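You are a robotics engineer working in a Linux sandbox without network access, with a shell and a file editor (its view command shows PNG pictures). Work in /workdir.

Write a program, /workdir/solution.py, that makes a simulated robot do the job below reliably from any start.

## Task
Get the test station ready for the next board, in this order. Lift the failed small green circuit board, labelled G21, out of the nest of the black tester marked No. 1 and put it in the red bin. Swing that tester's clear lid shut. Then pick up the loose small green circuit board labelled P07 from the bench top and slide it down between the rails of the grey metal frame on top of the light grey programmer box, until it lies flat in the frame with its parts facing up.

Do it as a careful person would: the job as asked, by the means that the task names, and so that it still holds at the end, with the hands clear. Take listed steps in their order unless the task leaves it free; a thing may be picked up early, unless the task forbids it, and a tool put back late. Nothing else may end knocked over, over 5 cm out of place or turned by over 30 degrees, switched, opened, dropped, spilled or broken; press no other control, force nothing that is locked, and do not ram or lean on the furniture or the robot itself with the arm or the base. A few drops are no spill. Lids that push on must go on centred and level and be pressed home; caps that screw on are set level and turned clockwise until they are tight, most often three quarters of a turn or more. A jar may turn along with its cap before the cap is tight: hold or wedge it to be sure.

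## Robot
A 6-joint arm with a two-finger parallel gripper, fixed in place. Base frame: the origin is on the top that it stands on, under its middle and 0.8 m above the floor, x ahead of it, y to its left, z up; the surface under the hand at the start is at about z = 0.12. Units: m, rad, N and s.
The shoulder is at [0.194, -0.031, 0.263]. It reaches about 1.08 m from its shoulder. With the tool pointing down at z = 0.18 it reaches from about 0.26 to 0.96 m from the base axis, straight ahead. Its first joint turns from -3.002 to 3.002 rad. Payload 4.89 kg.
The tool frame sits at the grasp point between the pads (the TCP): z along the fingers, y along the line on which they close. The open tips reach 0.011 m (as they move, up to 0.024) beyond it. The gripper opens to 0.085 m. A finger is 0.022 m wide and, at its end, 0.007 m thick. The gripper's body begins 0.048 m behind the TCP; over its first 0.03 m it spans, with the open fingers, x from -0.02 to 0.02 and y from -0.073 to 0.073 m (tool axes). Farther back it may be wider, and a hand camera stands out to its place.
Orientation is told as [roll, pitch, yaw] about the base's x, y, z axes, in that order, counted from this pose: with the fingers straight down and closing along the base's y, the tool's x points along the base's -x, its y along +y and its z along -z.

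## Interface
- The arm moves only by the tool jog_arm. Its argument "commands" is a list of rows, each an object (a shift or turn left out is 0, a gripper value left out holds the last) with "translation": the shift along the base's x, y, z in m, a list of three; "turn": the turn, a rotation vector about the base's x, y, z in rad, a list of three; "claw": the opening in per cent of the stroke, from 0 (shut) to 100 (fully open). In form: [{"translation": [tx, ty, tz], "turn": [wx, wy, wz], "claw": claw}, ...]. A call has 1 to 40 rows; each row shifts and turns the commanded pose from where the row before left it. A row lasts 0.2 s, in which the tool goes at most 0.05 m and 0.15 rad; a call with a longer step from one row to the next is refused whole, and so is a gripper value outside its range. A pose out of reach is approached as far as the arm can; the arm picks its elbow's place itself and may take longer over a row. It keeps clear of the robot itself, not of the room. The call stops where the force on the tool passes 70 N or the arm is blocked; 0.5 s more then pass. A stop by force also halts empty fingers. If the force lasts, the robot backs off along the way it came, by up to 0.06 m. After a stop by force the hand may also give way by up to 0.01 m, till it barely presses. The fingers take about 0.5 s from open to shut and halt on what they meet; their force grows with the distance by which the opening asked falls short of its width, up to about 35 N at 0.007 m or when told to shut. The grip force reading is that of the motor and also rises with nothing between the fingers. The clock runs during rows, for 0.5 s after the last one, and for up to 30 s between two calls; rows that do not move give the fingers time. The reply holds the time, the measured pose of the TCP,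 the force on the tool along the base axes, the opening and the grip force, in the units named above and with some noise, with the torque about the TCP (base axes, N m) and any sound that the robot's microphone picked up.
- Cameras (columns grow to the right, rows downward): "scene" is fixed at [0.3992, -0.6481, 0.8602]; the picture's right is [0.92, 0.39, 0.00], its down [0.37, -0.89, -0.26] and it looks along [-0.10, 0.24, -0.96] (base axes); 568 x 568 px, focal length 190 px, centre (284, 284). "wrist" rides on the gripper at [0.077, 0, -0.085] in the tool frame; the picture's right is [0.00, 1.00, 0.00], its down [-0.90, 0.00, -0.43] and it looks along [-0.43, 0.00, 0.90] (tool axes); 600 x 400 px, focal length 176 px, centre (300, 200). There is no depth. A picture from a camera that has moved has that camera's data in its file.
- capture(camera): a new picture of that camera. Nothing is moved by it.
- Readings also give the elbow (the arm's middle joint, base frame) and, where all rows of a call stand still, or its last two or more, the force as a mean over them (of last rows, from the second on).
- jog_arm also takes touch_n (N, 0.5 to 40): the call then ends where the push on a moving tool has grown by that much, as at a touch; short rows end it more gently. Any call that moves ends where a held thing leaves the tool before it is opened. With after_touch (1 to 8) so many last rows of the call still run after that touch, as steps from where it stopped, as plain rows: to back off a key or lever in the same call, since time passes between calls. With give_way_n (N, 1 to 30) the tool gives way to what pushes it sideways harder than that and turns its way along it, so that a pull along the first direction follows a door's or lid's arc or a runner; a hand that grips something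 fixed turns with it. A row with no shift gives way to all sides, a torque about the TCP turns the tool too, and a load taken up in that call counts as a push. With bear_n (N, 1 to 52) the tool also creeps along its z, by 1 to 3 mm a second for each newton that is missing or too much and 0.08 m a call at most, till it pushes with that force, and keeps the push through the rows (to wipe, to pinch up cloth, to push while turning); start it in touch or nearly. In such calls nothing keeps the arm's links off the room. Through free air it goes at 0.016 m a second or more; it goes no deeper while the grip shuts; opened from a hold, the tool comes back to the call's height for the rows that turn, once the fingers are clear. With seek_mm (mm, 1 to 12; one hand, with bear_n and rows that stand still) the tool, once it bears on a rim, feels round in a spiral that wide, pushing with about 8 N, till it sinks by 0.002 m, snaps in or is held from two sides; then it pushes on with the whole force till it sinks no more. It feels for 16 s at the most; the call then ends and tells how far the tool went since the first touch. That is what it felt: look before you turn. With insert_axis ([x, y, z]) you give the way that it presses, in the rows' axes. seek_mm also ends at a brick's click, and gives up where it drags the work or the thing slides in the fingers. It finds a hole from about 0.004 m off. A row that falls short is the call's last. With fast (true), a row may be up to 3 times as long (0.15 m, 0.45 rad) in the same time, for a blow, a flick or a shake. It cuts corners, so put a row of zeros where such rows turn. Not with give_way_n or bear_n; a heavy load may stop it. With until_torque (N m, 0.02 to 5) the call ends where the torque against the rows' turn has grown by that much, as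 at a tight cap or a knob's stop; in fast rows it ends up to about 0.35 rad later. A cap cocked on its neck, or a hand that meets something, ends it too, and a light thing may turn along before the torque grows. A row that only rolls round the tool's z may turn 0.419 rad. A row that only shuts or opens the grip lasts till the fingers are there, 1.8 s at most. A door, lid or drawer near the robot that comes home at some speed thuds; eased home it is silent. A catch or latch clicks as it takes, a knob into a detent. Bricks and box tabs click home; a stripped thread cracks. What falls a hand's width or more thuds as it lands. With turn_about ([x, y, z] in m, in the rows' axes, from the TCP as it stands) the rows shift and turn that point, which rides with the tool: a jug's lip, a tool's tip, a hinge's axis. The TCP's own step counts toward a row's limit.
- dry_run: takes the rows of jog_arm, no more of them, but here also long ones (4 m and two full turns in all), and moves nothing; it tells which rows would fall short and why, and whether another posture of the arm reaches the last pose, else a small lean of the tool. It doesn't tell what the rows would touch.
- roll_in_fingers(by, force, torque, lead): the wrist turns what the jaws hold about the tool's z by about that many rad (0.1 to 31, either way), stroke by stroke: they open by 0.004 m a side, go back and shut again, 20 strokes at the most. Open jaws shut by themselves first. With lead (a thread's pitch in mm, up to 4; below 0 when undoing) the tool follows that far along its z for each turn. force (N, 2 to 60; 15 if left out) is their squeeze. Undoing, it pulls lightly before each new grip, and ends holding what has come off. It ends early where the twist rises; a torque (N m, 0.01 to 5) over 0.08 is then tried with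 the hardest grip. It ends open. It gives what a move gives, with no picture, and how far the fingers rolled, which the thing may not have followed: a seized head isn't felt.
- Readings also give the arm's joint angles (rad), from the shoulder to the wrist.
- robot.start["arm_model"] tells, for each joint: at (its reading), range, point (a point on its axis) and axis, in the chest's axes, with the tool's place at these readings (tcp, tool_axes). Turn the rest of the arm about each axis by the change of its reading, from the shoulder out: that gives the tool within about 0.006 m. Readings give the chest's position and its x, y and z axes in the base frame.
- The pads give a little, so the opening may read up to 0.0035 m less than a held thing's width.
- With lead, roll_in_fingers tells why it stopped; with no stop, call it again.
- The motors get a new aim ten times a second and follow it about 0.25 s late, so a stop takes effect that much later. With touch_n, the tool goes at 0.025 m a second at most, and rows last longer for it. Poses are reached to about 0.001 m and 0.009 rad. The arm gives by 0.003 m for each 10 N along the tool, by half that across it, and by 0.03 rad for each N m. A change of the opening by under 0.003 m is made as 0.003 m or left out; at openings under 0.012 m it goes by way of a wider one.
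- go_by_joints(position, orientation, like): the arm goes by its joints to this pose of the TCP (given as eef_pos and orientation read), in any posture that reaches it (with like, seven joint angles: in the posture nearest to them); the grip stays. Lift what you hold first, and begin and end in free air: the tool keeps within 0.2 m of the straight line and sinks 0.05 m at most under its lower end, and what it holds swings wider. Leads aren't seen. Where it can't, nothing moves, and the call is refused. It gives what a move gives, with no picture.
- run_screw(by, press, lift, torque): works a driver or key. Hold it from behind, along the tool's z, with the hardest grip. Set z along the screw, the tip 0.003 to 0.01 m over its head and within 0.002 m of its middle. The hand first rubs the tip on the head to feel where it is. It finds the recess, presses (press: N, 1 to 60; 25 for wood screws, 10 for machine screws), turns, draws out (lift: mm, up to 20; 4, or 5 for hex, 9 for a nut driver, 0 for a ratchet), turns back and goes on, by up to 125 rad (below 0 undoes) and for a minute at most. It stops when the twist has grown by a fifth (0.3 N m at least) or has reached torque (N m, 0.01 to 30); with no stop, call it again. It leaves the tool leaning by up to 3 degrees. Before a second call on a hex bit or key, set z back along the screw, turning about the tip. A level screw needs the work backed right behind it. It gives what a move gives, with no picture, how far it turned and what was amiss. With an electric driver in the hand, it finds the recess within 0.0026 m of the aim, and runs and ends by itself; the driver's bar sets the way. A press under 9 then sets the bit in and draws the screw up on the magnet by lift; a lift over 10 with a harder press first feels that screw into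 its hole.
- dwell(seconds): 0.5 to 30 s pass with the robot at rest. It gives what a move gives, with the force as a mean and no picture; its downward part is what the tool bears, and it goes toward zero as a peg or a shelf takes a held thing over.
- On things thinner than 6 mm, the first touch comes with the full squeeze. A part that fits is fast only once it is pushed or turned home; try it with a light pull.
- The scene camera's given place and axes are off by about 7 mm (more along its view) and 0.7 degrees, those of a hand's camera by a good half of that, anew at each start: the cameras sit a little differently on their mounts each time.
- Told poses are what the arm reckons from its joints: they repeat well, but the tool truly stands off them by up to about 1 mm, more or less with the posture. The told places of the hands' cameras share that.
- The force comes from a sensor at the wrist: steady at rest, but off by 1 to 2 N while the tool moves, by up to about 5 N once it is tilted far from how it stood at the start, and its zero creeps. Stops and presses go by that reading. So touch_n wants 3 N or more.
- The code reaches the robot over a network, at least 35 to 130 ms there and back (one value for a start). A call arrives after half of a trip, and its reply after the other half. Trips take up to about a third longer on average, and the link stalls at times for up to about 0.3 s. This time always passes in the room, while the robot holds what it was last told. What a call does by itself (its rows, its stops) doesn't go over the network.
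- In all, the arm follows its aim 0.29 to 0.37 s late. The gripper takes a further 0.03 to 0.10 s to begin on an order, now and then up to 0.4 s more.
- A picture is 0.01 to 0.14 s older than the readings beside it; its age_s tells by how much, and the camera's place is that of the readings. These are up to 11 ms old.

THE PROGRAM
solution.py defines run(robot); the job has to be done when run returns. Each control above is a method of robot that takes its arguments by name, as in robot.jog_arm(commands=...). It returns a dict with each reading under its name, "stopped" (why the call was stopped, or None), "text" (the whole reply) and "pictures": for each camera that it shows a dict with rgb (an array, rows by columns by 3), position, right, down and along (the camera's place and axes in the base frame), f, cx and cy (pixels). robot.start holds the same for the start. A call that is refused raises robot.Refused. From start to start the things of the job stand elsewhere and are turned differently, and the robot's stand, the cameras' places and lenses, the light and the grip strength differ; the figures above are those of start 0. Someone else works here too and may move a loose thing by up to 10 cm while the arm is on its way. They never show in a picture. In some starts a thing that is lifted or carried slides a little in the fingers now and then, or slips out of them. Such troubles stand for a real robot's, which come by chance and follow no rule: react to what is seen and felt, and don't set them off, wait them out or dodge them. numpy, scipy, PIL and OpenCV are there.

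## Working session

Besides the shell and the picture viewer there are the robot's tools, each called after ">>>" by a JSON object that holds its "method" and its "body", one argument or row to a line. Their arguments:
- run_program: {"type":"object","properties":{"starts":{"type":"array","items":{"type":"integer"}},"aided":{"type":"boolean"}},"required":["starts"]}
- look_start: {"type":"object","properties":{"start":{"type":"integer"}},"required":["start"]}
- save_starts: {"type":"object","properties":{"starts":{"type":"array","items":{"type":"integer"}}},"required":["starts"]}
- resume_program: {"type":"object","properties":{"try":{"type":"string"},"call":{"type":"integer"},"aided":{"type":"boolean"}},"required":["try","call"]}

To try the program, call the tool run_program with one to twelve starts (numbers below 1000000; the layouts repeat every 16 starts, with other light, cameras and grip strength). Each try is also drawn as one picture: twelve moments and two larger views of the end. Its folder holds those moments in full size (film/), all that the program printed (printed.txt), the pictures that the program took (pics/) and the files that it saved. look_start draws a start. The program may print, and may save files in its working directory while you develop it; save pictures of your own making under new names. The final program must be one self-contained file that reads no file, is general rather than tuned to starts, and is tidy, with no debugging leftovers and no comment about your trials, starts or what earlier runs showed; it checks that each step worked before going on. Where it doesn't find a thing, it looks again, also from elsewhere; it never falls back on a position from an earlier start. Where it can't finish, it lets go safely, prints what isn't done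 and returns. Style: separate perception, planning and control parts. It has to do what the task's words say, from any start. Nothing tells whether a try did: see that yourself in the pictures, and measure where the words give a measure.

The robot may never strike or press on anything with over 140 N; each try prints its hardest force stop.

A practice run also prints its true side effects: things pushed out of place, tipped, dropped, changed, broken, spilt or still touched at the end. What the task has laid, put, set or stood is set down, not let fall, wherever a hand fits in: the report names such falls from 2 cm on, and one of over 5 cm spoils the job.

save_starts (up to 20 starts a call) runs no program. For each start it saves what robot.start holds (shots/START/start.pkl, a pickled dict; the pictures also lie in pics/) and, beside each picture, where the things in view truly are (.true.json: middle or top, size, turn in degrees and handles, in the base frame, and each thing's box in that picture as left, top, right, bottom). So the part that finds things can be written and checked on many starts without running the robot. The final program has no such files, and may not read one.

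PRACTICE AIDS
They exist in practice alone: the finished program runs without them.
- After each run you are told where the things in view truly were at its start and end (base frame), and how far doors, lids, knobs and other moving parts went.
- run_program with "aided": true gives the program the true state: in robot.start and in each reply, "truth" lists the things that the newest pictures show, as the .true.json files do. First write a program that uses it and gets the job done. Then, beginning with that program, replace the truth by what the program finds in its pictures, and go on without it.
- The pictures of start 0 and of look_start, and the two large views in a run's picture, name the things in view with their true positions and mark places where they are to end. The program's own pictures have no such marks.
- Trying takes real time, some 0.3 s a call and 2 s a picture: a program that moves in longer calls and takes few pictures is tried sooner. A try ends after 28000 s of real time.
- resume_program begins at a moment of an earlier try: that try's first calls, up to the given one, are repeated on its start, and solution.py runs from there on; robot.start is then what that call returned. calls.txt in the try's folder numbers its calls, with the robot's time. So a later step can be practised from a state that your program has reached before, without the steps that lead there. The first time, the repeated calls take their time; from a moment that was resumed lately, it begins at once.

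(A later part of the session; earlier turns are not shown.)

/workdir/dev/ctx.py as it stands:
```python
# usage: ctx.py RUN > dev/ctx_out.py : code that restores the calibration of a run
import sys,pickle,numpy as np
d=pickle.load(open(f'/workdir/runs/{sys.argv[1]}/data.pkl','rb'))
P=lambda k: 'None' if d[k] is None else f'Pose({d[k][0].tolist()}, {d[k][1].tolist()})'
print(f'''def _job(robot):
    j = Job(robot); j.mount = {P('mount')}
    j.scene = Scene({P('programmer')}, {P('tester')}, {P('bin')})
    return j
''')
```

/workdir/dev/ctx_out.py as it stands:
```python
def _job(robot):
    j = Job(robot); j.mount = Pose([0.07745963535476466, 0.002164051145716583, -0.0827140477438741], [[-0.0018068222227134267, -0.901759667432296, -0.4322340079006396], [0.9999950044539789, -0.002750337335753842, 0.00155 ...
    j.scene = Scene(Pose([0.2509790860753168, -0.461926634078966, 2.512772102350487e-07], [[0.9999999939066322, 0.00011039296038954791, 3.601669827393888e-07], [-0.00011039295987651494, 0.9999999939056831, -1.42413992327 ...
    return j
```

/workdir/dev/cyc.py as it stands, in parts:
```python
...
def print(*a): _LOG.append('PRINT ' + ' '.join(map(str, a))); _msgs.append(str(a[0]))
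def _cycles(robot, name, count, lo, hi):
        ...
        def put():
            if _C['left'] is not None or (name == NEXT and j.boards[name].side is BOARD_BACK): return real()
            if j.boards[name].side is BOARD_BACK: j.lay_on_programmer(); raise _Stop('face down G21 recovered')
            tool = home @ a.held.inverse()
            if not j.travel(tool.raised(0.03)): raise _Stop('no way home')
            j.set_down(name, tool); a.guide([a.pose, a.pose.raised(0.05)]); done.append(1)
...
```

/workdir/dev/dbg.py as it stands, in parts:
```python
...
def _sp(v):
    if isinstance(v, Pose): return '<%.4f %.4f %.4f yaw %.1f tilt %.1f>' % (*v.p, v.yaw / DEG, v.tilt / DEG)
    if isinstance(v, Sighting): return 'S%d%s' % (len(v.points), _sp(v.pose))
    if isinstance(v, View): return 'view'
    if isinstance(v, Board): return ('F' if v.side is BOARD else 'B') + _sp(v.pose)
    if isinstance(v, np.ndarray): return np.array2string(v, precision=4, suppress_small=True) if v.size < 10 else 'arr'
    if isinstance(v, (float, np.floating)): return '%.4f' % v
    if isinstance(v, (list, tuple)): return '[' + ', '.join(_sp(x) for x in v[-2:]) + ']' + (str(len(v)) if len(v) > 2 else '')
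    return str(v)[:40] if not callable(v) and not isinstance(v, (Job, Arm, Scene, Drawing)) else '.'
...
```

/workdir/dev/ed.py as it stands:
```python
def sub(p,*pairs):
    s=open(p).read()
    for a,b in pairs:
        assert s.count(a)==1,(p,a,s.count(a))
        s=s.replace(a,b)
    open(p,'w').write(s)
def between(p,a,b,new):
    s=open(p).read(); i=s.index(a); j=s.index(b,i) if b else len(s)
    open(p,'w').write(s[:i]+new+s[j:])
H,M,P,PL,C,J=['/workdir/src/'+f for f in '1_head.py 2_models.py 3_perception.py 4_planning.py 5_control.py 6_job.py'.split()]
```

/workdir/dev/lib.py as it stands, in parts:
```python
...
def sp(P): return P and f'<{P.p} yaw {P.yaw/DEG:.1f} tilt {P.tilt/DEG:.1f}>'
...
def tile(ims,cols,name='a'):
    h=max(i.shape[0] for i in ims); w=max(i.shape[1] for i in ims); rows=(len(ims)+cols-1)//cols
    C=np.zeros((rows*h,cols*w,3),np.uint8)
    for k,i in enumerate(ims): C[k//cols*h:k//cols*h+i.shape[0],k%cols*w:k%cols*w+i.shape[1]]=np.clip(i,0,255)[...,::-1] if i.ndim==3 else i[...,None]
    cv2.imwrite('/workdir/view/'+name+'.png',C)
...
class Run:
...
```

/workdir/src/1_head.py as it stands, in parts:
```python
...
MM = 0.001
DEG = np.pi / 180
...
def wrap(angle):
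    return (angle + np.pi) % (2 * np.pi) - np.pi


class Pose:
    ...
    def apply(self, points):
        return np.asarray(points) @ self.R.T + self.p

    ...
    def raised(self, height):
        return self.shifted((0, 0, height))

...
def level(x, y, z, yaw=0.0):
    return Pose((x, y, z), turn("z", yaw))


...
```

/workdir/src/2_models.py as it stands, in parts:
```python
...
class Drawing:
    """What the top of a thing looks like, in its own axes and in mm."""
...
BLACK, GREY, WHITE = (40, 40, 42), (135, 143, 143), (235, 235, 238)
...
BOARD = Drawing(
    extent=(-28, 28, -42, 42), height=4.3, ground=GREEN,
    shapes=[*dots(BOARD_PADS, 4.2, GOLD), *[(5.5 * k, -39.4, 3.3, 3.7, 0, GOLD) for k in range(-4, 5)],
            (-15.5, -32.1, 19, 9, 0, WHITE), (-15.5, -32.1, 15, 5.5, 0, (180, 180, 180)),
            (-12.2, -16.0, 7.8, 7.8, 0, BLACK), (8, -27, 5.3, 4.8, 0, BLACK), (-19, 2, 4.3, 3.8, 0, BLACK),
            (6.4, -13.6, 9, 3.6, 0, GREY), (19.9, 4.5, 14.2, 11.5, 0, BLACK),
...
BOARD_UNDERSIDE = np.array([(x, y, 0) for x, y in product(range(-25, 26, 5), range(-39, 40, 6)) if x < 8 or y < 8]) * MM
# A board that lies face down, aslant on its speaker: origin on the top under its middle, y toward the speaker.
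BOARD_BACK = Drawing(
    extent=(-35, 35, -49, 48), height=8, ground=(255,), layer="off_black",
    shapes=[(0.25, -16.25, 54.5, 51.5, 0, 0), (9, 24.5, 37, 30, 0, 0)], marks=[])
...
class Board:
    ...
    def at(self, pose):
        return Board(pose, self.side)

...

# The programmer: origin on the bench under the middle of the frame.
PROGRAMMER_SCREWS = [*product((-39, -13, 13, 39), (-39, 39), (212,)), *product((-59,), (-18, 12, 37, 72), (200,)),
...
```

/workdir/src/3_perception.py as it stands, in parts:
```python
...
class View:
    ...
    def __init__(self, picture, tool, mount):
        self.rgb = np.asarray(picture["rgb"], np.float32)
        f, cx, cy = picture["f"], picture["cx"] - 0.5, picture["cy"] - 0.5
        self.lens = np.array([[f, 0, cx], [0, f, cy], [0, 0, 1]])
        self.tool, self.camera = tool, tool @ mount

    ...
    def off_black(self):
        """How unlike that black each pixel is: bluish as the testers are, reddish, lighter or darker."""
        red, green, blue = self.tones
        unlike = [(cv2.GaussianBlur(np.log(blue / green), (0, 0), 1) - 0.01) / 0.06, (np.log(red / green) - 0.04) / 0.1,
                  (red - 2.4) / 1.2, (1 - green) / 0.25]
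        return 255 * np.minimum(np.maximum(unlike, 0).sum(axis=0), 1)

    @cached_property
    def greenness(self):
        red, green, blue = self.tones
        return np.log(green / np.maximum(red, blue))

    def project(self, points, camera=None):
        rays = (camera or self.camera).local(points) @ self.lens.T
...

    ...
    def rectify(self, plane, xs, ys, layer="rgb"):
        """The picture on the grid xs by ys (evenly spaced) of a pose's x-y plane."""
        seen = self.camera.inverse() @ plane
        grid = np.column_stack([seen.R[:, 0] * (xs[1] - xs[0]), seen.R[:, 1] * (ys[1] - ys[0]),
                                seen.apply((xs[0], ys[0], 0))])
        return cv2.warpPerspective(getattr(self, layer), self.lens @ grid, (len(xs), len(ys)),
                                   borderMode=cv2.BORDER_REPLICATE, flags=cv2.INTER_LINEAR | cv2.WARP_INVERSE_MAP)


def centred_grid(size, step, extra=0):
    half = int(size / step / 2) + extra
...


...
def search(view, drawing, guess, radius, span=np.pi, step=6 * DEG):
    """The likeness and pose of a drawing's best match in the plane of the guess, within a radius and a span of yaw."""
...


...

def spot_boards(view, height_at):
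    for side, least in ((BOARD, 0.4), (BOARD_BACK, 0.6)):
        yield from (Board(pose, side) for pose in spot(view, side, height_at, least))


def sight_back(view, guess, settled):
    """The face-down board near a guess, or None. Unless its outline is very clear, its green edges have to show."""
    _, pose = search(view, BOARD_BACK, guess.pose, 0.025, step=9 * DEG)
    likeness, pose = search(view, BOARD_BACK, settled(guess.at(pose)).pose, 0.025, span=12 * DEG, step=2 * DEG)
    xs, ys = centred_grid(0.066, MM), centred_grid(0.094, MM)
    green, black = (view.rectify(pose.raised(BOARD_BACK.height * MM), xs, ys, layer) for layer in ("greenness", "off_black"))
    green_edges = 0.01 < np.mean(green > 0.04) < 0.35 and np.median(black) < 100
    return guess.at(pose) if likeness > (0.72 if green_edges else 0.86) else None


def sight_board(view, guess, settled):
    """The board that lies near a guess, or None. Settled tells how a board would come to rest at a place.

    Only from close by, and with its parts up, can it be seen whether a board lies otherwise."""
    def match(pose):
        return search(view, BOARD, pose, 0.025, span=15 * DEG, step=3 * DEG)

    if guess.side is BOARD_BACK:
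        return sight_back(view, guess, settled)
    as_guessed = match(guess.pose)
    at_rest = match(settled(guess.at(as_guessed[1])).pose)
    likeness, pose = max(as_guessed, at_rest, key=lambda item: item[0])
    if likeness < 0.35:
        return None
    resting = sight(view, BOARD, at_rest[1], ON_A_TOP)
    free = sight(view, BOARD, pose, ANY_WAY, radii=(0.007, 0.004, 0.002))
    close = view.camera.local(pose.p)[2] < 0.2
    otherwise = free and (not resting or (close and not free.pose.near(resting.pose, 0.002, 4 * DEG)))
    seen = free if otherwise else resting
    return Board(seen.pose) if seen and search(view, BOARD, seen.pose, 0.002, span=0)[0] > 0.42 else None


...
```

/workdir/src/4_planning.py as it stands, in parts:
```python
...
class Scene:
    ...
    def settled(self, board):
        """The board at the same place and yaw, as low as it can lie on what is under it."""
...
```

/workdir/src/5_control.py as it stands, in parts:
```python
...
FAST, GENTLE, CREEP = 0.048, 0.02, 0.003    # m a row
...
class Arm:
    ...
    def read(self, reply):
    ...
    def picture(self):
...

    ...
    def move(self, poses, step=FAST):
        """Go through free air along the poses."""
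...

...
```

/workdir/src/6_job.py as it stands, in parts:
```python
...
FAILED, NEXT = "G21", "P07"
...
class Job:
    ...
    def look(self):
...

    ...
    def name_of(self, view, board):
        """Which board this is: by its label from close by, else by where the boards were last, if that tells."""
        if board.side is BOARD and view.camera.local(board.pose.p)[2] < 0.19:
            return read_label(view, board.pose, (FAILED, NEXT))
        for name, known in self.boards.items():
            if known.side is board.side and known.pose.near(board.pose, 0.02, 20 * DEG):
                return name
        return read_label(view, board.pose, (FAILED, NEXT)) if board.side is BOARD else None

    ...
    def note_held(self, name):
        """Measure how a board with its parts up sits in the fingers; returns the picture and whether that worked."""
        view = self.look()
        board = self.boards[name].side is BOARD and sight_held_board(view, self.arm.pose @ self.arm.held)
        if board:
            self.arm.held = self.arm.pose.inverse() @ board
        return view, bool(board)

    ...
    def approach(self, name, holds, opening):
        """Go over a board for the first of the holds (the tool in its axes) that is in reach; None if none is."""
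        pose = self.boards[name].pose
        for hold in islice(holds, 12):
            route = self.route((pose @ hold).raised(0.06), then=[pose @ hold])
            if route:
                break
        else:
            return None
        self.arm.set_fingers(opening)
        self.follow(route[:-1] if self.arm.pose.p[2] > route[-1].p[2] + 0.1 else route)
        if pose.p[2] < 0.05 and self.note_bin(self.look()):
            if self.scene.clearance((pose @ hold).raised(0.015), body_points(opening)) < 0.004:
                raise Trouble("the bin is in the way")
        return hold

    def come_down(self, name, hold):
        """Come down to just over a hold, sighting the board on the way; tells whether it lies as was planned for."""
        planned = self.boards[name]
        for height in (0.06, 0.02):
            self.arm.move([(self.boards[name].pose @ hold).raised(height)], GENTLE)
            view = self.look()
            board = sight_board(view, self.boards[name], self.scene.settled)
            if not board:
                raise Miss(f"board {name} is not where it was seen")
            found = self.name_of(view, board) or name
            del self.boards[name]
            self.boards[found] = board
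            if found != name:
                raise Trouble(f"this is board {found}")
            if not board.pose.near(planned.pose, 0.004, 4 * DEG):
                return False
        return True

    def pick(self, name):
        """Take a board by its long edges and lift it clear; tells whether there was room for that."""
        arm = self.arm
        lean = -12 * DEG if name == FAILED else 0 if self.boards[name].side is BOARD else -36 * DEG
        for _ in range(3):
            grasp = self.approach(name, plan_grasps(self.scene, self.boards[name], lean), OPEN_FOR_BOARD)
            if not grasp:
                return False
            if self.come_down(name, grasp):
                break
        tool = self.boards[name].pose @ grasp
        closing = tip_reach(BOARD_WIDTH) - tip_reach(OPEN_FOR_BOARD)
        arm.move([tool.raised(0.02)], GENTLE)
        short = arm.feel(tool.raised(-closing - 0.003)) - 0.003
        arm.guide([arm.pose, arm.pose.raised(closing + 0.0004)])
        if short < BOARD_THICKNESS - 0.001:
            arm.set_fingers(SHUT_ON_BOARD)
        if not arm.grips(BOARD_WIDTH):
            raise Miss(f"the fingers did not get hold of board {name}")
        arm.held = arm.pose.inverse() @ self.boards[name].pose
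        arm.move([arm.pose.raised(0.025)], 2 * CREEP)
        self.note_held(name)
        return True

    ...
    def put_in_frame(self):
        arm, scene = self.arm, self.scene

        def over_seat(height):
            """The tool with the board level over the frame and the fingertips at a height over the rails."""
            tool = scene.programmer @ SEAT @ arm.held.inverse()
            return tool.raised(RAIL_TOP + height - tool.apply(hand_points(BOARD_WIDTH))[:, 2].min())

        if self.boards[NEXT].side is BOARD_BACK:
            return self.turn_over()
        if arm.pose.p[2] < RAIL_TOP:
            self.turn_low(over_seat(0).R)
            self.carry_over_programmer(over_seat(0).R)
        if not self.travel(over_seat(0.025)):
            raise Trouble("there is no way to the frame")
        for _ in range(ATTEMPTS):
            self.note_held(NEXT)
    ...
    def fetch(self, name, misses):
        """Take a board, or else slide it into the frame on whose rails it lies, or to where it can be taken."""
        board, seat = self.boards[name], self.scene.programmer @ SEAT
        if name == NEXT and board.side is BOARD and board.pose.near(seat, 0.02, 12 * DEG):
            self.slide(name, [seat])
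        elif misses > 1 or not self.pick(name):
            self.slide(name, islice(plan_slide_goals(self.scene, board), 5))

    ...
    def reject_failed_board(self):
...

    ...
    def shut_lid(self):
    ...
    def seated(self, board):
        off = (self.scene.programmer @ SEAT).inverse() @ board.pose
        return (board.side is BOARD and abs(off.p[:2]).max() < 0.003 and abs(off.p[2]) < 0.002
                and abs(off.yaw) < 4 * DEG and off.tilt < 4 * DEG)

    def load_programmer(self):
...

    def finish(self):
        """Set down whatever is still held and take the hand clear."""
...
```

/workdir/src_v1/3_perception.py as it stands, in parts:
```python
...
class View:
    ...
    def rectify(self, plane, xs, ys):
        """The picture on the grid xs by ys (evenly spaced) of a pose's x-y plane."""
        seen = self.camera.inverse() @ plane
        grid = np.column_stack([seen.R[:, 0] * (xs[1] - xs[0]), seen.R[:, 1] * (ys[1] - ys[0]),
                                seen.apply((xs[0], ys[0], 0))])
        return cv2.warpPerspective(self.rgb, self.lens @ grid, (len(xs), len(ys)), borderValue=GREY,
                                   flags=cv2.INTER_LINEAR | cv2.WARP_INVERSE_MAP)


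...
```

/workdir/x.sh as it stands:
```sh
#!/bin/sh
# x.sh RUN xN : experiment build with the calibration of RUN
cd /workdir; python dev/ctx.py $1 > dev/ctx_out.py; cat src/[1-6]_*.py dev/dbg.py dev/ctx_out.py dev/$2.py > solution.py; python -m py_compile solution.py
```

```bash
cd /workdir && cat > /tmp/e.py <<'E'
exec(open('/workdir/dev/ed.py').read())
sub(P,("(len(xs), len(ys)),\n                                   borderMode=cv2.BORDER_REPLICATE, flags","(len(xs), len(ys)), borderValue=GREY,\n                                   flags"),
("""    def greenness(self):
        red, green, blue = self.tones
        return np.log(green / np.maximum(red, blue))
""","""    def off_green(self):
        red, green, blue = self.tones
        return np.float32(255) * (green < 1.04 * np.maximum(red, blue))
"""),
("""    green, black = (view.rectify(pose.raised(BOARD_BACK.height * MM), xs, ys, layer) for layer in ("greenness", "off_black"))
    green_edges = 0.01 < np.mean(green > 0.04) < 0.35 and np.median(black) < 100
    return guess.at(pose) if likeness > (0.72 if green_edges else 0.86) else None
""","""    green, black = (np.mean(view.rectify(pose.raised(BOARD_BACK.height * MM), xs, ys, layer) < 128)
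                    for layer in ("off_green", "off_black"))
    return guess.at(pose) if likeness > (0.72 if 0.015 < green < 0.35 and black > 0.45 else 0.86) else None
"""))
sub(J,("then=[pose @ hold])\n            if route:\n                break\n        else:\n            return None",
 "\n                               then=[pose @ level(0, 0, 0, spare) @ hold for spare in (-5 * DEG, 5 * DEG)])\n            if route:\n                break\n        else:\n            return None"),
 ("raised(0.06), \n","raised(0.06),\n"),
 ('''    def come_down(self, name, hold):
        """Come down to just over a hold, sighting the board on the way; tells whether it lies as was planned for."""
        planned = self.boards[name]
        for height in (0.06, 0.02):
            self.arm.move([(self.boards[name].pose @ hold).raised(height)], GENTLE)
            view = self.look()
            board = sight_board(view, self.boards[name], self.scene.settled)
            if not board:
                raise Miss''','''    def come_down(self, name, hold, confirmed):
        """Come down to just over a hold, sighting the board on the way; tells whether it lies as was planned for.

        A board whose place is confirmed may be hidden from here."""
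        planned = self.boards[name]
        for height in (0.06, 0.02):
            self.arm.move([(self.boards[name].pose @ hold).raised(height)], GENTLE)
            view = self.look()
            board = sight_board(view, self.boards[name], self.scene.settled)
            if not board and (confirmed or (planned.side is BOARD_BACK and height < 0.06)):
                continue
            if not board:
                raise Miss'''),
 ("    def pick(self, name):","    def pick(self, name, confirmed):"),
 ("self.come_down(name, grasp)","self.come_down(name, grasp, confirmed)"),
 ("not self.pick(name):","not self.pick(name, confirmed=misses > 0):"))
E
python /tmp/e.py; time B=1 python dev/t_spot.py 019_start17:270:400 019_start18:265:400 019_start19:0:300 019_start20:130:300 018_start14:40:110 020_start33:45:136 018_start13:40:100 016_start4:0:200 020_start27:0:200 020_start30:0:200 020_start31:0:200 020_start32:0:200 020_start34:0:200 017_start8:0:200 > /tmp/o.txt; grep TRUE /tmp/o.txt| cut -c5-110 | awk '{printf "%s:%s(%s,%s,%s) ", $1,$2,$5,$6,$(NF-2)}'; echo; grep FALSE /tmp/o.txt | sort -t= -k2 -r | head -20
```

```text
start17:285(lk=0.76,d=0.23,178.8) start17:318(lk=0.81,d=0.39,-178.1) start18:272(lk=0.76,d=0.30,-176.7) start18:278(lk=0.88,d=0.23,-177.4) start18:284(lk=0.93,d=0.25,-177.7) start18:287(lk=0.86,d=0.27,-169.0) start18:311(lk=0.80,d=0.40,-179.0) start18:320(lk=0.85,d=0.27,-175.4) start18:326(lk=0.86,d=0.32,-177.7) start18:329(lk=0.88,d=0.31,-171.0) start19:168(lk=0.91,d=0.22,179.0) start19:171(lk=0.82,d=0.22,-179.0) start19:207(lk=0.82,d=0.28,-179.0) start19:211(lk=0.77,d=0.34,-179.0) start19:218(lk=0.79,d=0.22,179.0) start19:260(lk=0.82,d=0.28,-179.0) start19:263(lk=0.79,d=0.29,-177.1) start19:269(lk=0.75,d=0.41,9.9) start20:139(lk=0.80,d=0.33,179.0) start20:142(lk=0.79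,d=0.35,178.4) start20:145(lk=0.93,d=0.22,-179.1) start20:154(lk=0.91,d=0.27,178.2) start20:157(lk=0.85,d=0.23,178.9) start20:175(lk=0.81,d=0.40,-179.6) start20:185(lk=0.89,d=0.27,-179.1) start20:197(lk=0.91,d=0.31,178.9) start20:200(lk=0.76,d=0.30,-179.3) start14:69(lk=0.80,d=0.31,179.0) start14:75(lk=0.89,d=0.28,-179.0) start14:108(lk=0.89,d=0.28,177.0) start33:59(lk=0.81,d=0.25,178.0) start33:62(lk=0.79,d=0.34,174.8) start33:89(lk=0.72,d=0.44,-179.6) start33:101(lk=0.79,d=0.33,178.0) start13:47(lk=0.90,d=0.35,-178.0) start4:5(lk=0.97,d=0.41,-180.0) start4:8(lk=0.98,d=0.42,-180.0) start4:11(lk=0.97,d=0.34,-180.0) start4:14(lk=0.84,d=0.24,-180.0) start4:26(lk=0.83,d=0.24,-180.0) 
020_start34 50 B FALSE lk=0.80 d=0.30 <[0.2952 0.1028 0.004 ] yaw -52.0 tilt 0.0>
020_start34 51 B FALSE lk=0.79 d=0.30 <[0.2955 0.1029 0.004 ] yaw -52.0 tilt 0.0>
020_start27 54 B FALSE lk=0.77 d=0.31 <[ 0.3406 -0.0231  0.004 ] yaw -106.0 tilt 0.0>
020_start27 53 B FALSE lk=0.77 d=0.31 <[ 0.3404 -0.0229  0.004 ] yaw -106.0 tilt 0.0>
019_start19 269 B FALSE lk=0.75 d=0.58 <[ 0.4002 -0.1867  0.    ] yaw 155.0 tilt 0.0>
020_start30 4 B FALSE lk=0.73 d=0.62 <[ 0.3809 -0.2167  0.    ] yaw -166.0 tilt 0.0>
020_start27 4 B FALSE lk=0.73 d=0.62 <[ 0.3791 -0.2576  0.    ] yaw -160.0 tilt 0.0>
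020_start30 48 B FALSE lk=0.73 d=0.35 <[0.3471 0.1042 0.0025] yaw 83.1 tilt 3.0>
019_start17 300 B FALSE lk=0.73 d=0.34 <[ 0.4022 -0.4741  0.092 ] yaw 34.0 tilt 0.0>
016_start4 26 B FALSE lk=0.73 d=0.31 <[ 0.4761 -0.2316  0.    ] yaw 32.0 tilt 0.0>
016_start4 26 B FALSE lk=0.73 d=0.31 <[ 0.275  -0.2063  0.    ] yaw -20.0 tilt 0.0>
real	1m47.089s
user	3m30.080s
sys	0m2.423s
```

```bash
cd /workdir && cat > /tmp/v.py <<'E'
exec(open('/workdir/dev/lib.py').read())
r=Run('016_start4'); ims=[];im2=[]
for n in (14,26,29,32,38):
    v=r.view(n); t=[t for t in v.truth if t['name']=='circuit board' and (t.get('tilt') or 0)>90][0]; c=v.project(np.array(t['centre']))
    x0,y0=int(np.clip(c[0]-80,0,440)),int(np.clip(c[1]-80,0,240)); s=(slice(y0,y0+160),slice(x0,x0+160))
    ims.append(cv2.resize(v.rgb[s],None,fx=2,fy=2)); im2.append(cv2.resize(v.off_black[s],None,fx=2,fy=2))
    print(n,[round(float(np.median(k[int(c[1])-5:int(c[1])+5,int(c[0])-5:int(c[0])+5])),2) for k in v.tones],np.median(v.rgb[-60:,260:340],axis=(0,1)))
tile(ims+im2,5)
E
python /tmp/v.py
```

```text
14 [1.27, 1.28, 1.32] [33. 32. 31.]
26 [1.12, 1.21, 1.23] [40. 36. 36.]
29 [1.17, 1.24, 1.28] [36. 33. 32.]
32 [1.19, 1.29, 1.34] [35. 31. 30.]
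38 [1.67, 1.72, 1.81] [39. 37. 35.]
```

View /workdir/view/a.png

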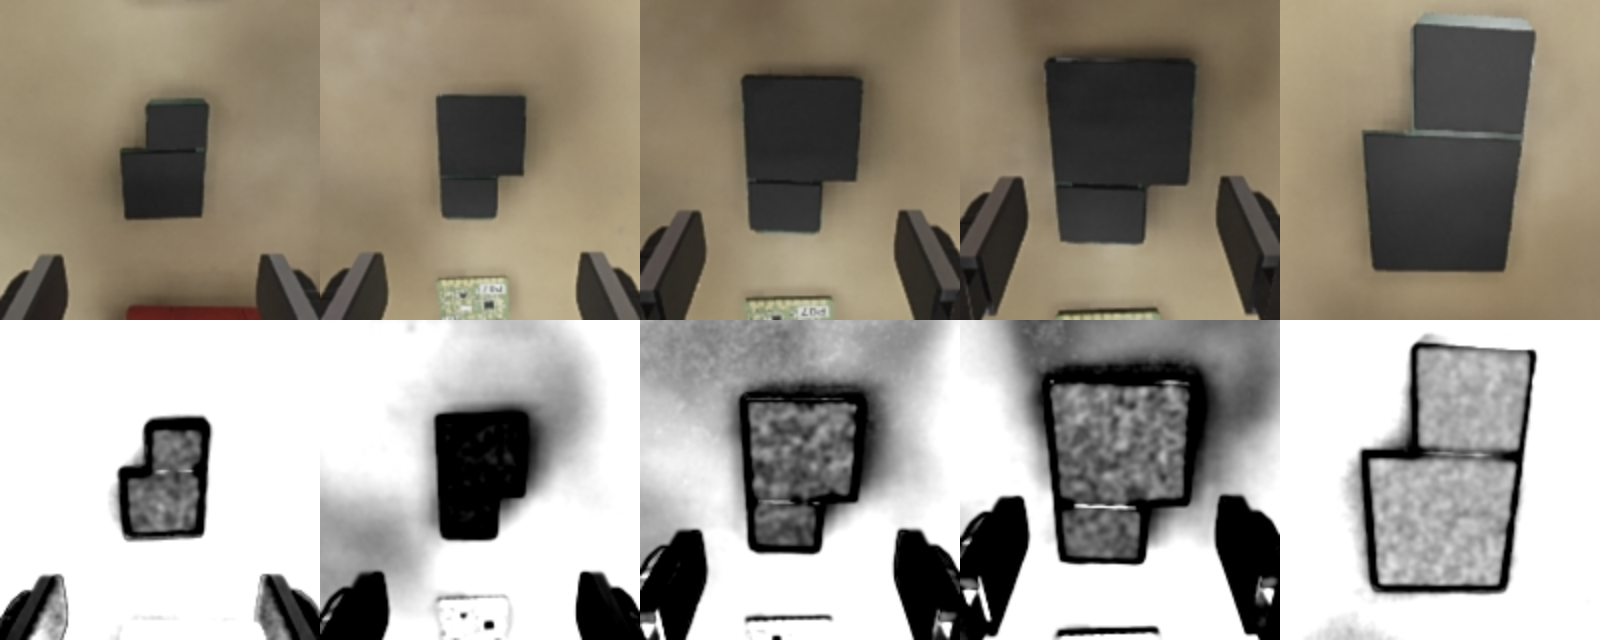

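```bash
cd /workdir && cat > /tmp/e.py <<'E'
exec(open('/workdir/dev/ed.py').read())
between(M,"BOARD_BACK = Drawing(","# The programmer: origin",
'''BACK_ON_LIGHT, BACK_ON_BLACK = (
    Drawing(extent=(-35, 35, -49, 48), height=8, ground=(255,), layer=layer, marks=[],
            shapes=[(0.25, -16.25, 54.5, 51.5, 0, 0), (9, 24.5, 37, 30, 0, 0)]) for layer in ("red", "off_black"))
BACK_SLANT = 6 * DEG


@dataclass
class Board:
    pose: Pose
    face_up: bool = True

    def at(self, pose):
        return Board(pose, self.face_up)

    def underside(self):
        return self.pose.apply(BOARD_UNDERSIDE * (1 if self.face_up else -1, 1, 1))


''')
sub(P,('''        self.rgb = np.asarray(picture["rgb"], np.float32)
''','''        self.rgb = np.asarray(picture["rgb"], np.float32)
        self.red = self.rgb[..., 0].copy()
'''),("(red - 2.4) / 1.2","red - 2.2"))
between(P,"def spot_boards(","def sight_board(",
'''def spot_boards(view, height_at):
    yield from (Board(pose) for pose in spot(view, BOARD, height_at, 0.4))
    yield from (Board(pose, False) for pose in spot(view, BACK_ON_LIGHT, height_at, 0.75))
    yield from (Board(pose, False) for pose in spot(view, BACK_ON_BLACK, height_at, 0.6) if pose.p[2] > 0.1)


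def sight_back(view, guess, settled):
    """The face-down board near a guess, or None. On black ground its green edges have to show."""
    def fit(drawing):
        _, rough = search(view, drawing, guess.pose, 0.025, step=9 * DEG)
        return search(view, drawing, settled(guess.at(rough)).pose, 0.025, span=12 * DEG, step=2 * DEG)

    likeness, pose = fit(BACK_ON_LIGHT)
    if likeness > 0.82:
        return guess.at(pose)
    likeness, pose = fit(BACK_ON_BLACK)
    back, xs, ys = pose.raised(BACK_ON_BLACK.height * MM), centred_grid(0.066, MM), centred_grid(0.094, MM)
    green, black = (np.mean(view.rectify(back, xs, ys, layer) < 128) for layer in ("off_green", "off_black"))
    return guess.at(pose) if likeness > 0.74 and 0.015 < green < 0.35 and black > 0.45 else None


''')
sub(P,("    if guess.side is BOARD_BACK:\n","    if not guess.face_up:\n"))
sub(J,("if board.side is BOARD and view.camera","if board.face_up and view.camera"),
("known.side is board.side and","known.face_up == board.face_up and"),
("if board.side is BOARD else None","if board.face_up else None"),
("self.boards[name].side is BOARD and sight_held","self.boards[name].face_up and sight_held"),
("planned.side is BOARD_BACK and","not planned.face_up and"),
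("if self.boards[name].side is BOARD else","if self.boards[name].face_up else"),
("if self.boards[NEXT].side is BOARD_BACK:","if not self.boards[NEXT].face_up:"),
("NEXT and board.side is BOARD and","NEXT and board.face_up and"),
("(board.side is BOARD and abs","(board.face_up and abs"))
E
python /tmp/e.py; grep -n "\.side\|BOARD_BACK" src/*.py; sed -i 's/v.side is BOARD/v.face_up/' dev/dbg.py; sed -i 's/j.boards\[name\].side is BOARD_BACK/not j.boards[name].face_up/g' dev/cyc*.py
cat > dev/t_spot.py <<'E'
exec(open('/workdir/dev/lib.py').read())
from multiprocessing import Pool
import os; ONLYB=os.environ.get("B")
cv2.setNumThreads(1)
_R={}
if ONLYB:
    _spot=spot
    def spot(v,dr,*a): return [] if dr is BOARD else _spot(v,dr,*a)
def one(a):
    d,n=a; R=_R.setdefault(d,None) or _R.__setitem__(d,Run(d)) or _R[d]; v=R.view(n); out=[]
    tr=[t for t in (v.truth or []) if t['name']=='circuit board' and t['centre'][2]<0.41]
    if d=='020_start33': tr=[dict(centre=[0.173,-0.78,0.127],yaw=-110,tilt=174)]
    for g in spot_boards(v,R.scene.height_at):
        nm='F' if g.face_up else 'B'
        b=sight_board(v,g,R.scene.settled)
        k=[i for i,t in enumerate(tr) if np.hypot(*(np.array(t['centre'][:2])-(b or g).pose.p[:2]))<0.025 and ((t.get('tilt') or 0)>90)==(nm=='B')]
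        dist=np.linalg.norm(v.camera.p-g.pose.p)
        if b:
            lk=max(search(v,dr,b.pose,0.004,0)[0] for dr in ([BOARD] if g.face_up else [BACK_ON_LIGHT,BACK_ON_BLACK]))
            if k:
                t=tr[k[0]]; e=(b.pose.apply((0,0,0.005))-t['centre'])*1000
                out.append(f'{d} {n} {nm} TRUE lk={lk:.2f} d={dist:.2f} err {e.round(1)} yaw {wrap(b.pose.yaw-t["yaw"]*DEG+np.pi*(nm=="B"))/DEG:.0f} tilt {b.pose.tilt/DEG:.0f}/{t.get("tilt") or 0}')
            else: out.append(f'{d} {n} {nm} FALSE lk={lk:.2f} d={dist:.2f} {sp(b.pose)}')
        elif k: out.append(f'{d} {n} {nm} UNSEEN d={dist:.2f} {tr[k[0]]["centre"]} {tr[k[0]].get("tilt")} px {v.project(g.pose.p).round()}')
    return out
if __name__=='__main__':
    jobs=[]
    for a in sys.argv[1:]:
        d,lo,hi=a.split(':'); jobs+=[(d,n) for n in Run(d).ids if int(lo)<=n<=int(hi)]
    with Pool() as P:
        for o in P.imap(one,jobs):
            for l in o: print(l)
E
time B=1 python dev/t_spot.py 019_start17:270:400 019_start18:265:400 019_start19:0:300 019_start20:130:300 018_start14:40:110 020_start33:45:136 018_start13:40:100 016_start4:0:200 020_start27:0:200 020_start30:0:200 020_start31:0:200 020_start32:0:200 020_start34:0:200 017_start8:0:200 > /tmp/o.txt; grep TRUE /tmp/o.txt| cut -c10-110 | awk '{printf "%s:%s(%s,%s) ", $1,$2,$5,$(NF-2)}'; echo; grep FALSE /tmp/o.txt | sort -t= -k2 -r | head -20
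```

```text
17:285(lk=0.77,-1) 17:318(lk=0.81,-0) 17:327(lk=0.75,-1) 18:272(lk=0.78,3) 18:278(lk=0.88,3) 18:284(lk=0.93,2) 18:287(lk=0.87,11) 18:311(lk=0.81,1) 18:320(lk=0.86,3) 18:326(lk=0.86,2) 18:329(lk=0.88,9) 19:168(lk=0.91,-1) 19:171(lk=0.83,1) 19:207(lk=0.83,1) 19:211(lk=0.77,1) 19:218(lk=0.80,-1) 19:260(lk=0.82,1) 19:263(lk=0.79,3) 20:139(lk=0.81,-1) 20:142(lk=0.80,-2) 20:145(lk=0.93,1) 20:154(lk=0.91,-2) 20:157(lk=0.85,-1) 20:175(lk=0.82,1) 20:182(lk=0.81,-1) 20:185(lk=0.89,1) 20:197(lk=0.91,-1) 20:200(lk=0.78,1) 14:69(lk=0.81,-1) 14:75(lk=0.90,-1) 14:108(lk=0.90,-3) 33:59(lk=0.82,-2) 33:62(lk=0.82,-5) 33:101(lk=0.80,-2) 13:47(lk=0.89,0) 4:5(lk=0.98,0) 4:8(lk=0.98,0) 4:11(lk=0.98,0) 4:14(lk=0.97,0) 4:17(lk=0.95,0) 4:20(lk=0.93,0) 4:26(lk=0.96,0) 4:29(lk=0.92,0) 4:32(lk=0.90,0) 4:38(lk=0.95,0) 
018_start13 67 B FALSE lk=0.82 d=0.46 <[0.2693 0.0613 0.004 ] yaw -92.0 tilt 0.0>
real	2m53.920s
user	5m37.424s
sys	0m6.933s
```

```bash
cd /workdir && cat > dev/x1.py <<'E'
def _run(robot):
    j = _job(robot)
    j.boards[FAILED] = Board(level(0.1261, -0.542, 0.2, np.pi))
    j.reject_failed_board(); j.shut_lid(); j.load_programmer(); j.finish()
E
./x.sh 020_start33 x1
```

```text
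(no output)
```

>>> {"method": "resume_program", "body": {
  "try": "020_start33",
  "call": 46,
  "aided": true
}}

```text
start 33: the program ran to its end; ended at 305 s after 163 calls; force stops 0; side effects: circuit board was let fall 2 cm into its place; picture: runs/021_start33/film.png
truly, at the start (base frame, m): circuit board middle [0.064, -0.778, 0.147], turned 180.0 degrees; reject bin middle [0.455, -0.003, 0.063], turned -38.0 degrees; far tester lid middle [0.25, -0.777, 0.202], turned to 128.0 degrees (shut 0.0, open 128.0); circuit board middle [0.305, -0.236, 0.005], turned -87.0 degrees; programmer nest top [0.201, -0.512, 0.204], turned -90.0 degrees
truly, at the end (base frame, m): circuit board middle [0.429, -0.021, 0.009], turned -134.0 degrees; reject bin middle [0.455, -0.003, 0.063], turned -38.0 degrees; far tester lid middle [0.084, -0.777, 0.169], turned to -0.0 degrees (shut 0.0, open 128.0); circuit board middle [0.201, -0.512, 0.209], turned -90.0 degrees; programmer nest top [0.201, -0.512, 0.204], turned -90.0 degrees; far tester probe nest middle [0.075, -0.766, 0.129], slid to -0.0 (shut 0.0, open 0.004); thing middle [0.38, -0.372, 0.028], turned 180.0 degrees; tray clamp pad middle [0.182, -0.951, 0.439], slid to -0.0 (shut 0.0, open 0.02)
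truly, parts that move: far tester lid turns from 0 (shut) to 128 (open) degrees: 128 at the start, -0 to 128 on the way, -0 at the end; programmer power switch turns from 0 (shut) to 90 (open) degrees: 90 at the start, 90 to 90 on the way, 90 at the end; programmer write button slides from 0 (shut) to 4 (open) mm: -0 at the start, -0 to -0 on the way, -0 at the end; far tester probe nest slides from 0 (shut) to 4 (open) mm: -0 at the start, -0 to -0 on the way, -0 at the end; far tester power switch turns from 0 (shut) to 90 (open) degrees: 90 at the start, 90 to 90 on the way, 90 at the end; tray clamp pad slides from 0 (shut) to 20 (open) mm: -0 at the start, -0 to -0 on the way, -0 at the end; near tester lid turns from 0 (shut) to 128 (open) degrees: 128 at the start, 128 to 128 on the way, 128 at the end; far tester start button slides from 0 (shut) to 4 (open) mm: -0 at the start, -0 to -0 on the way, -0 at the end
G21: board G21 is not where it was seen
G21: the board slipped out of the fingers
```

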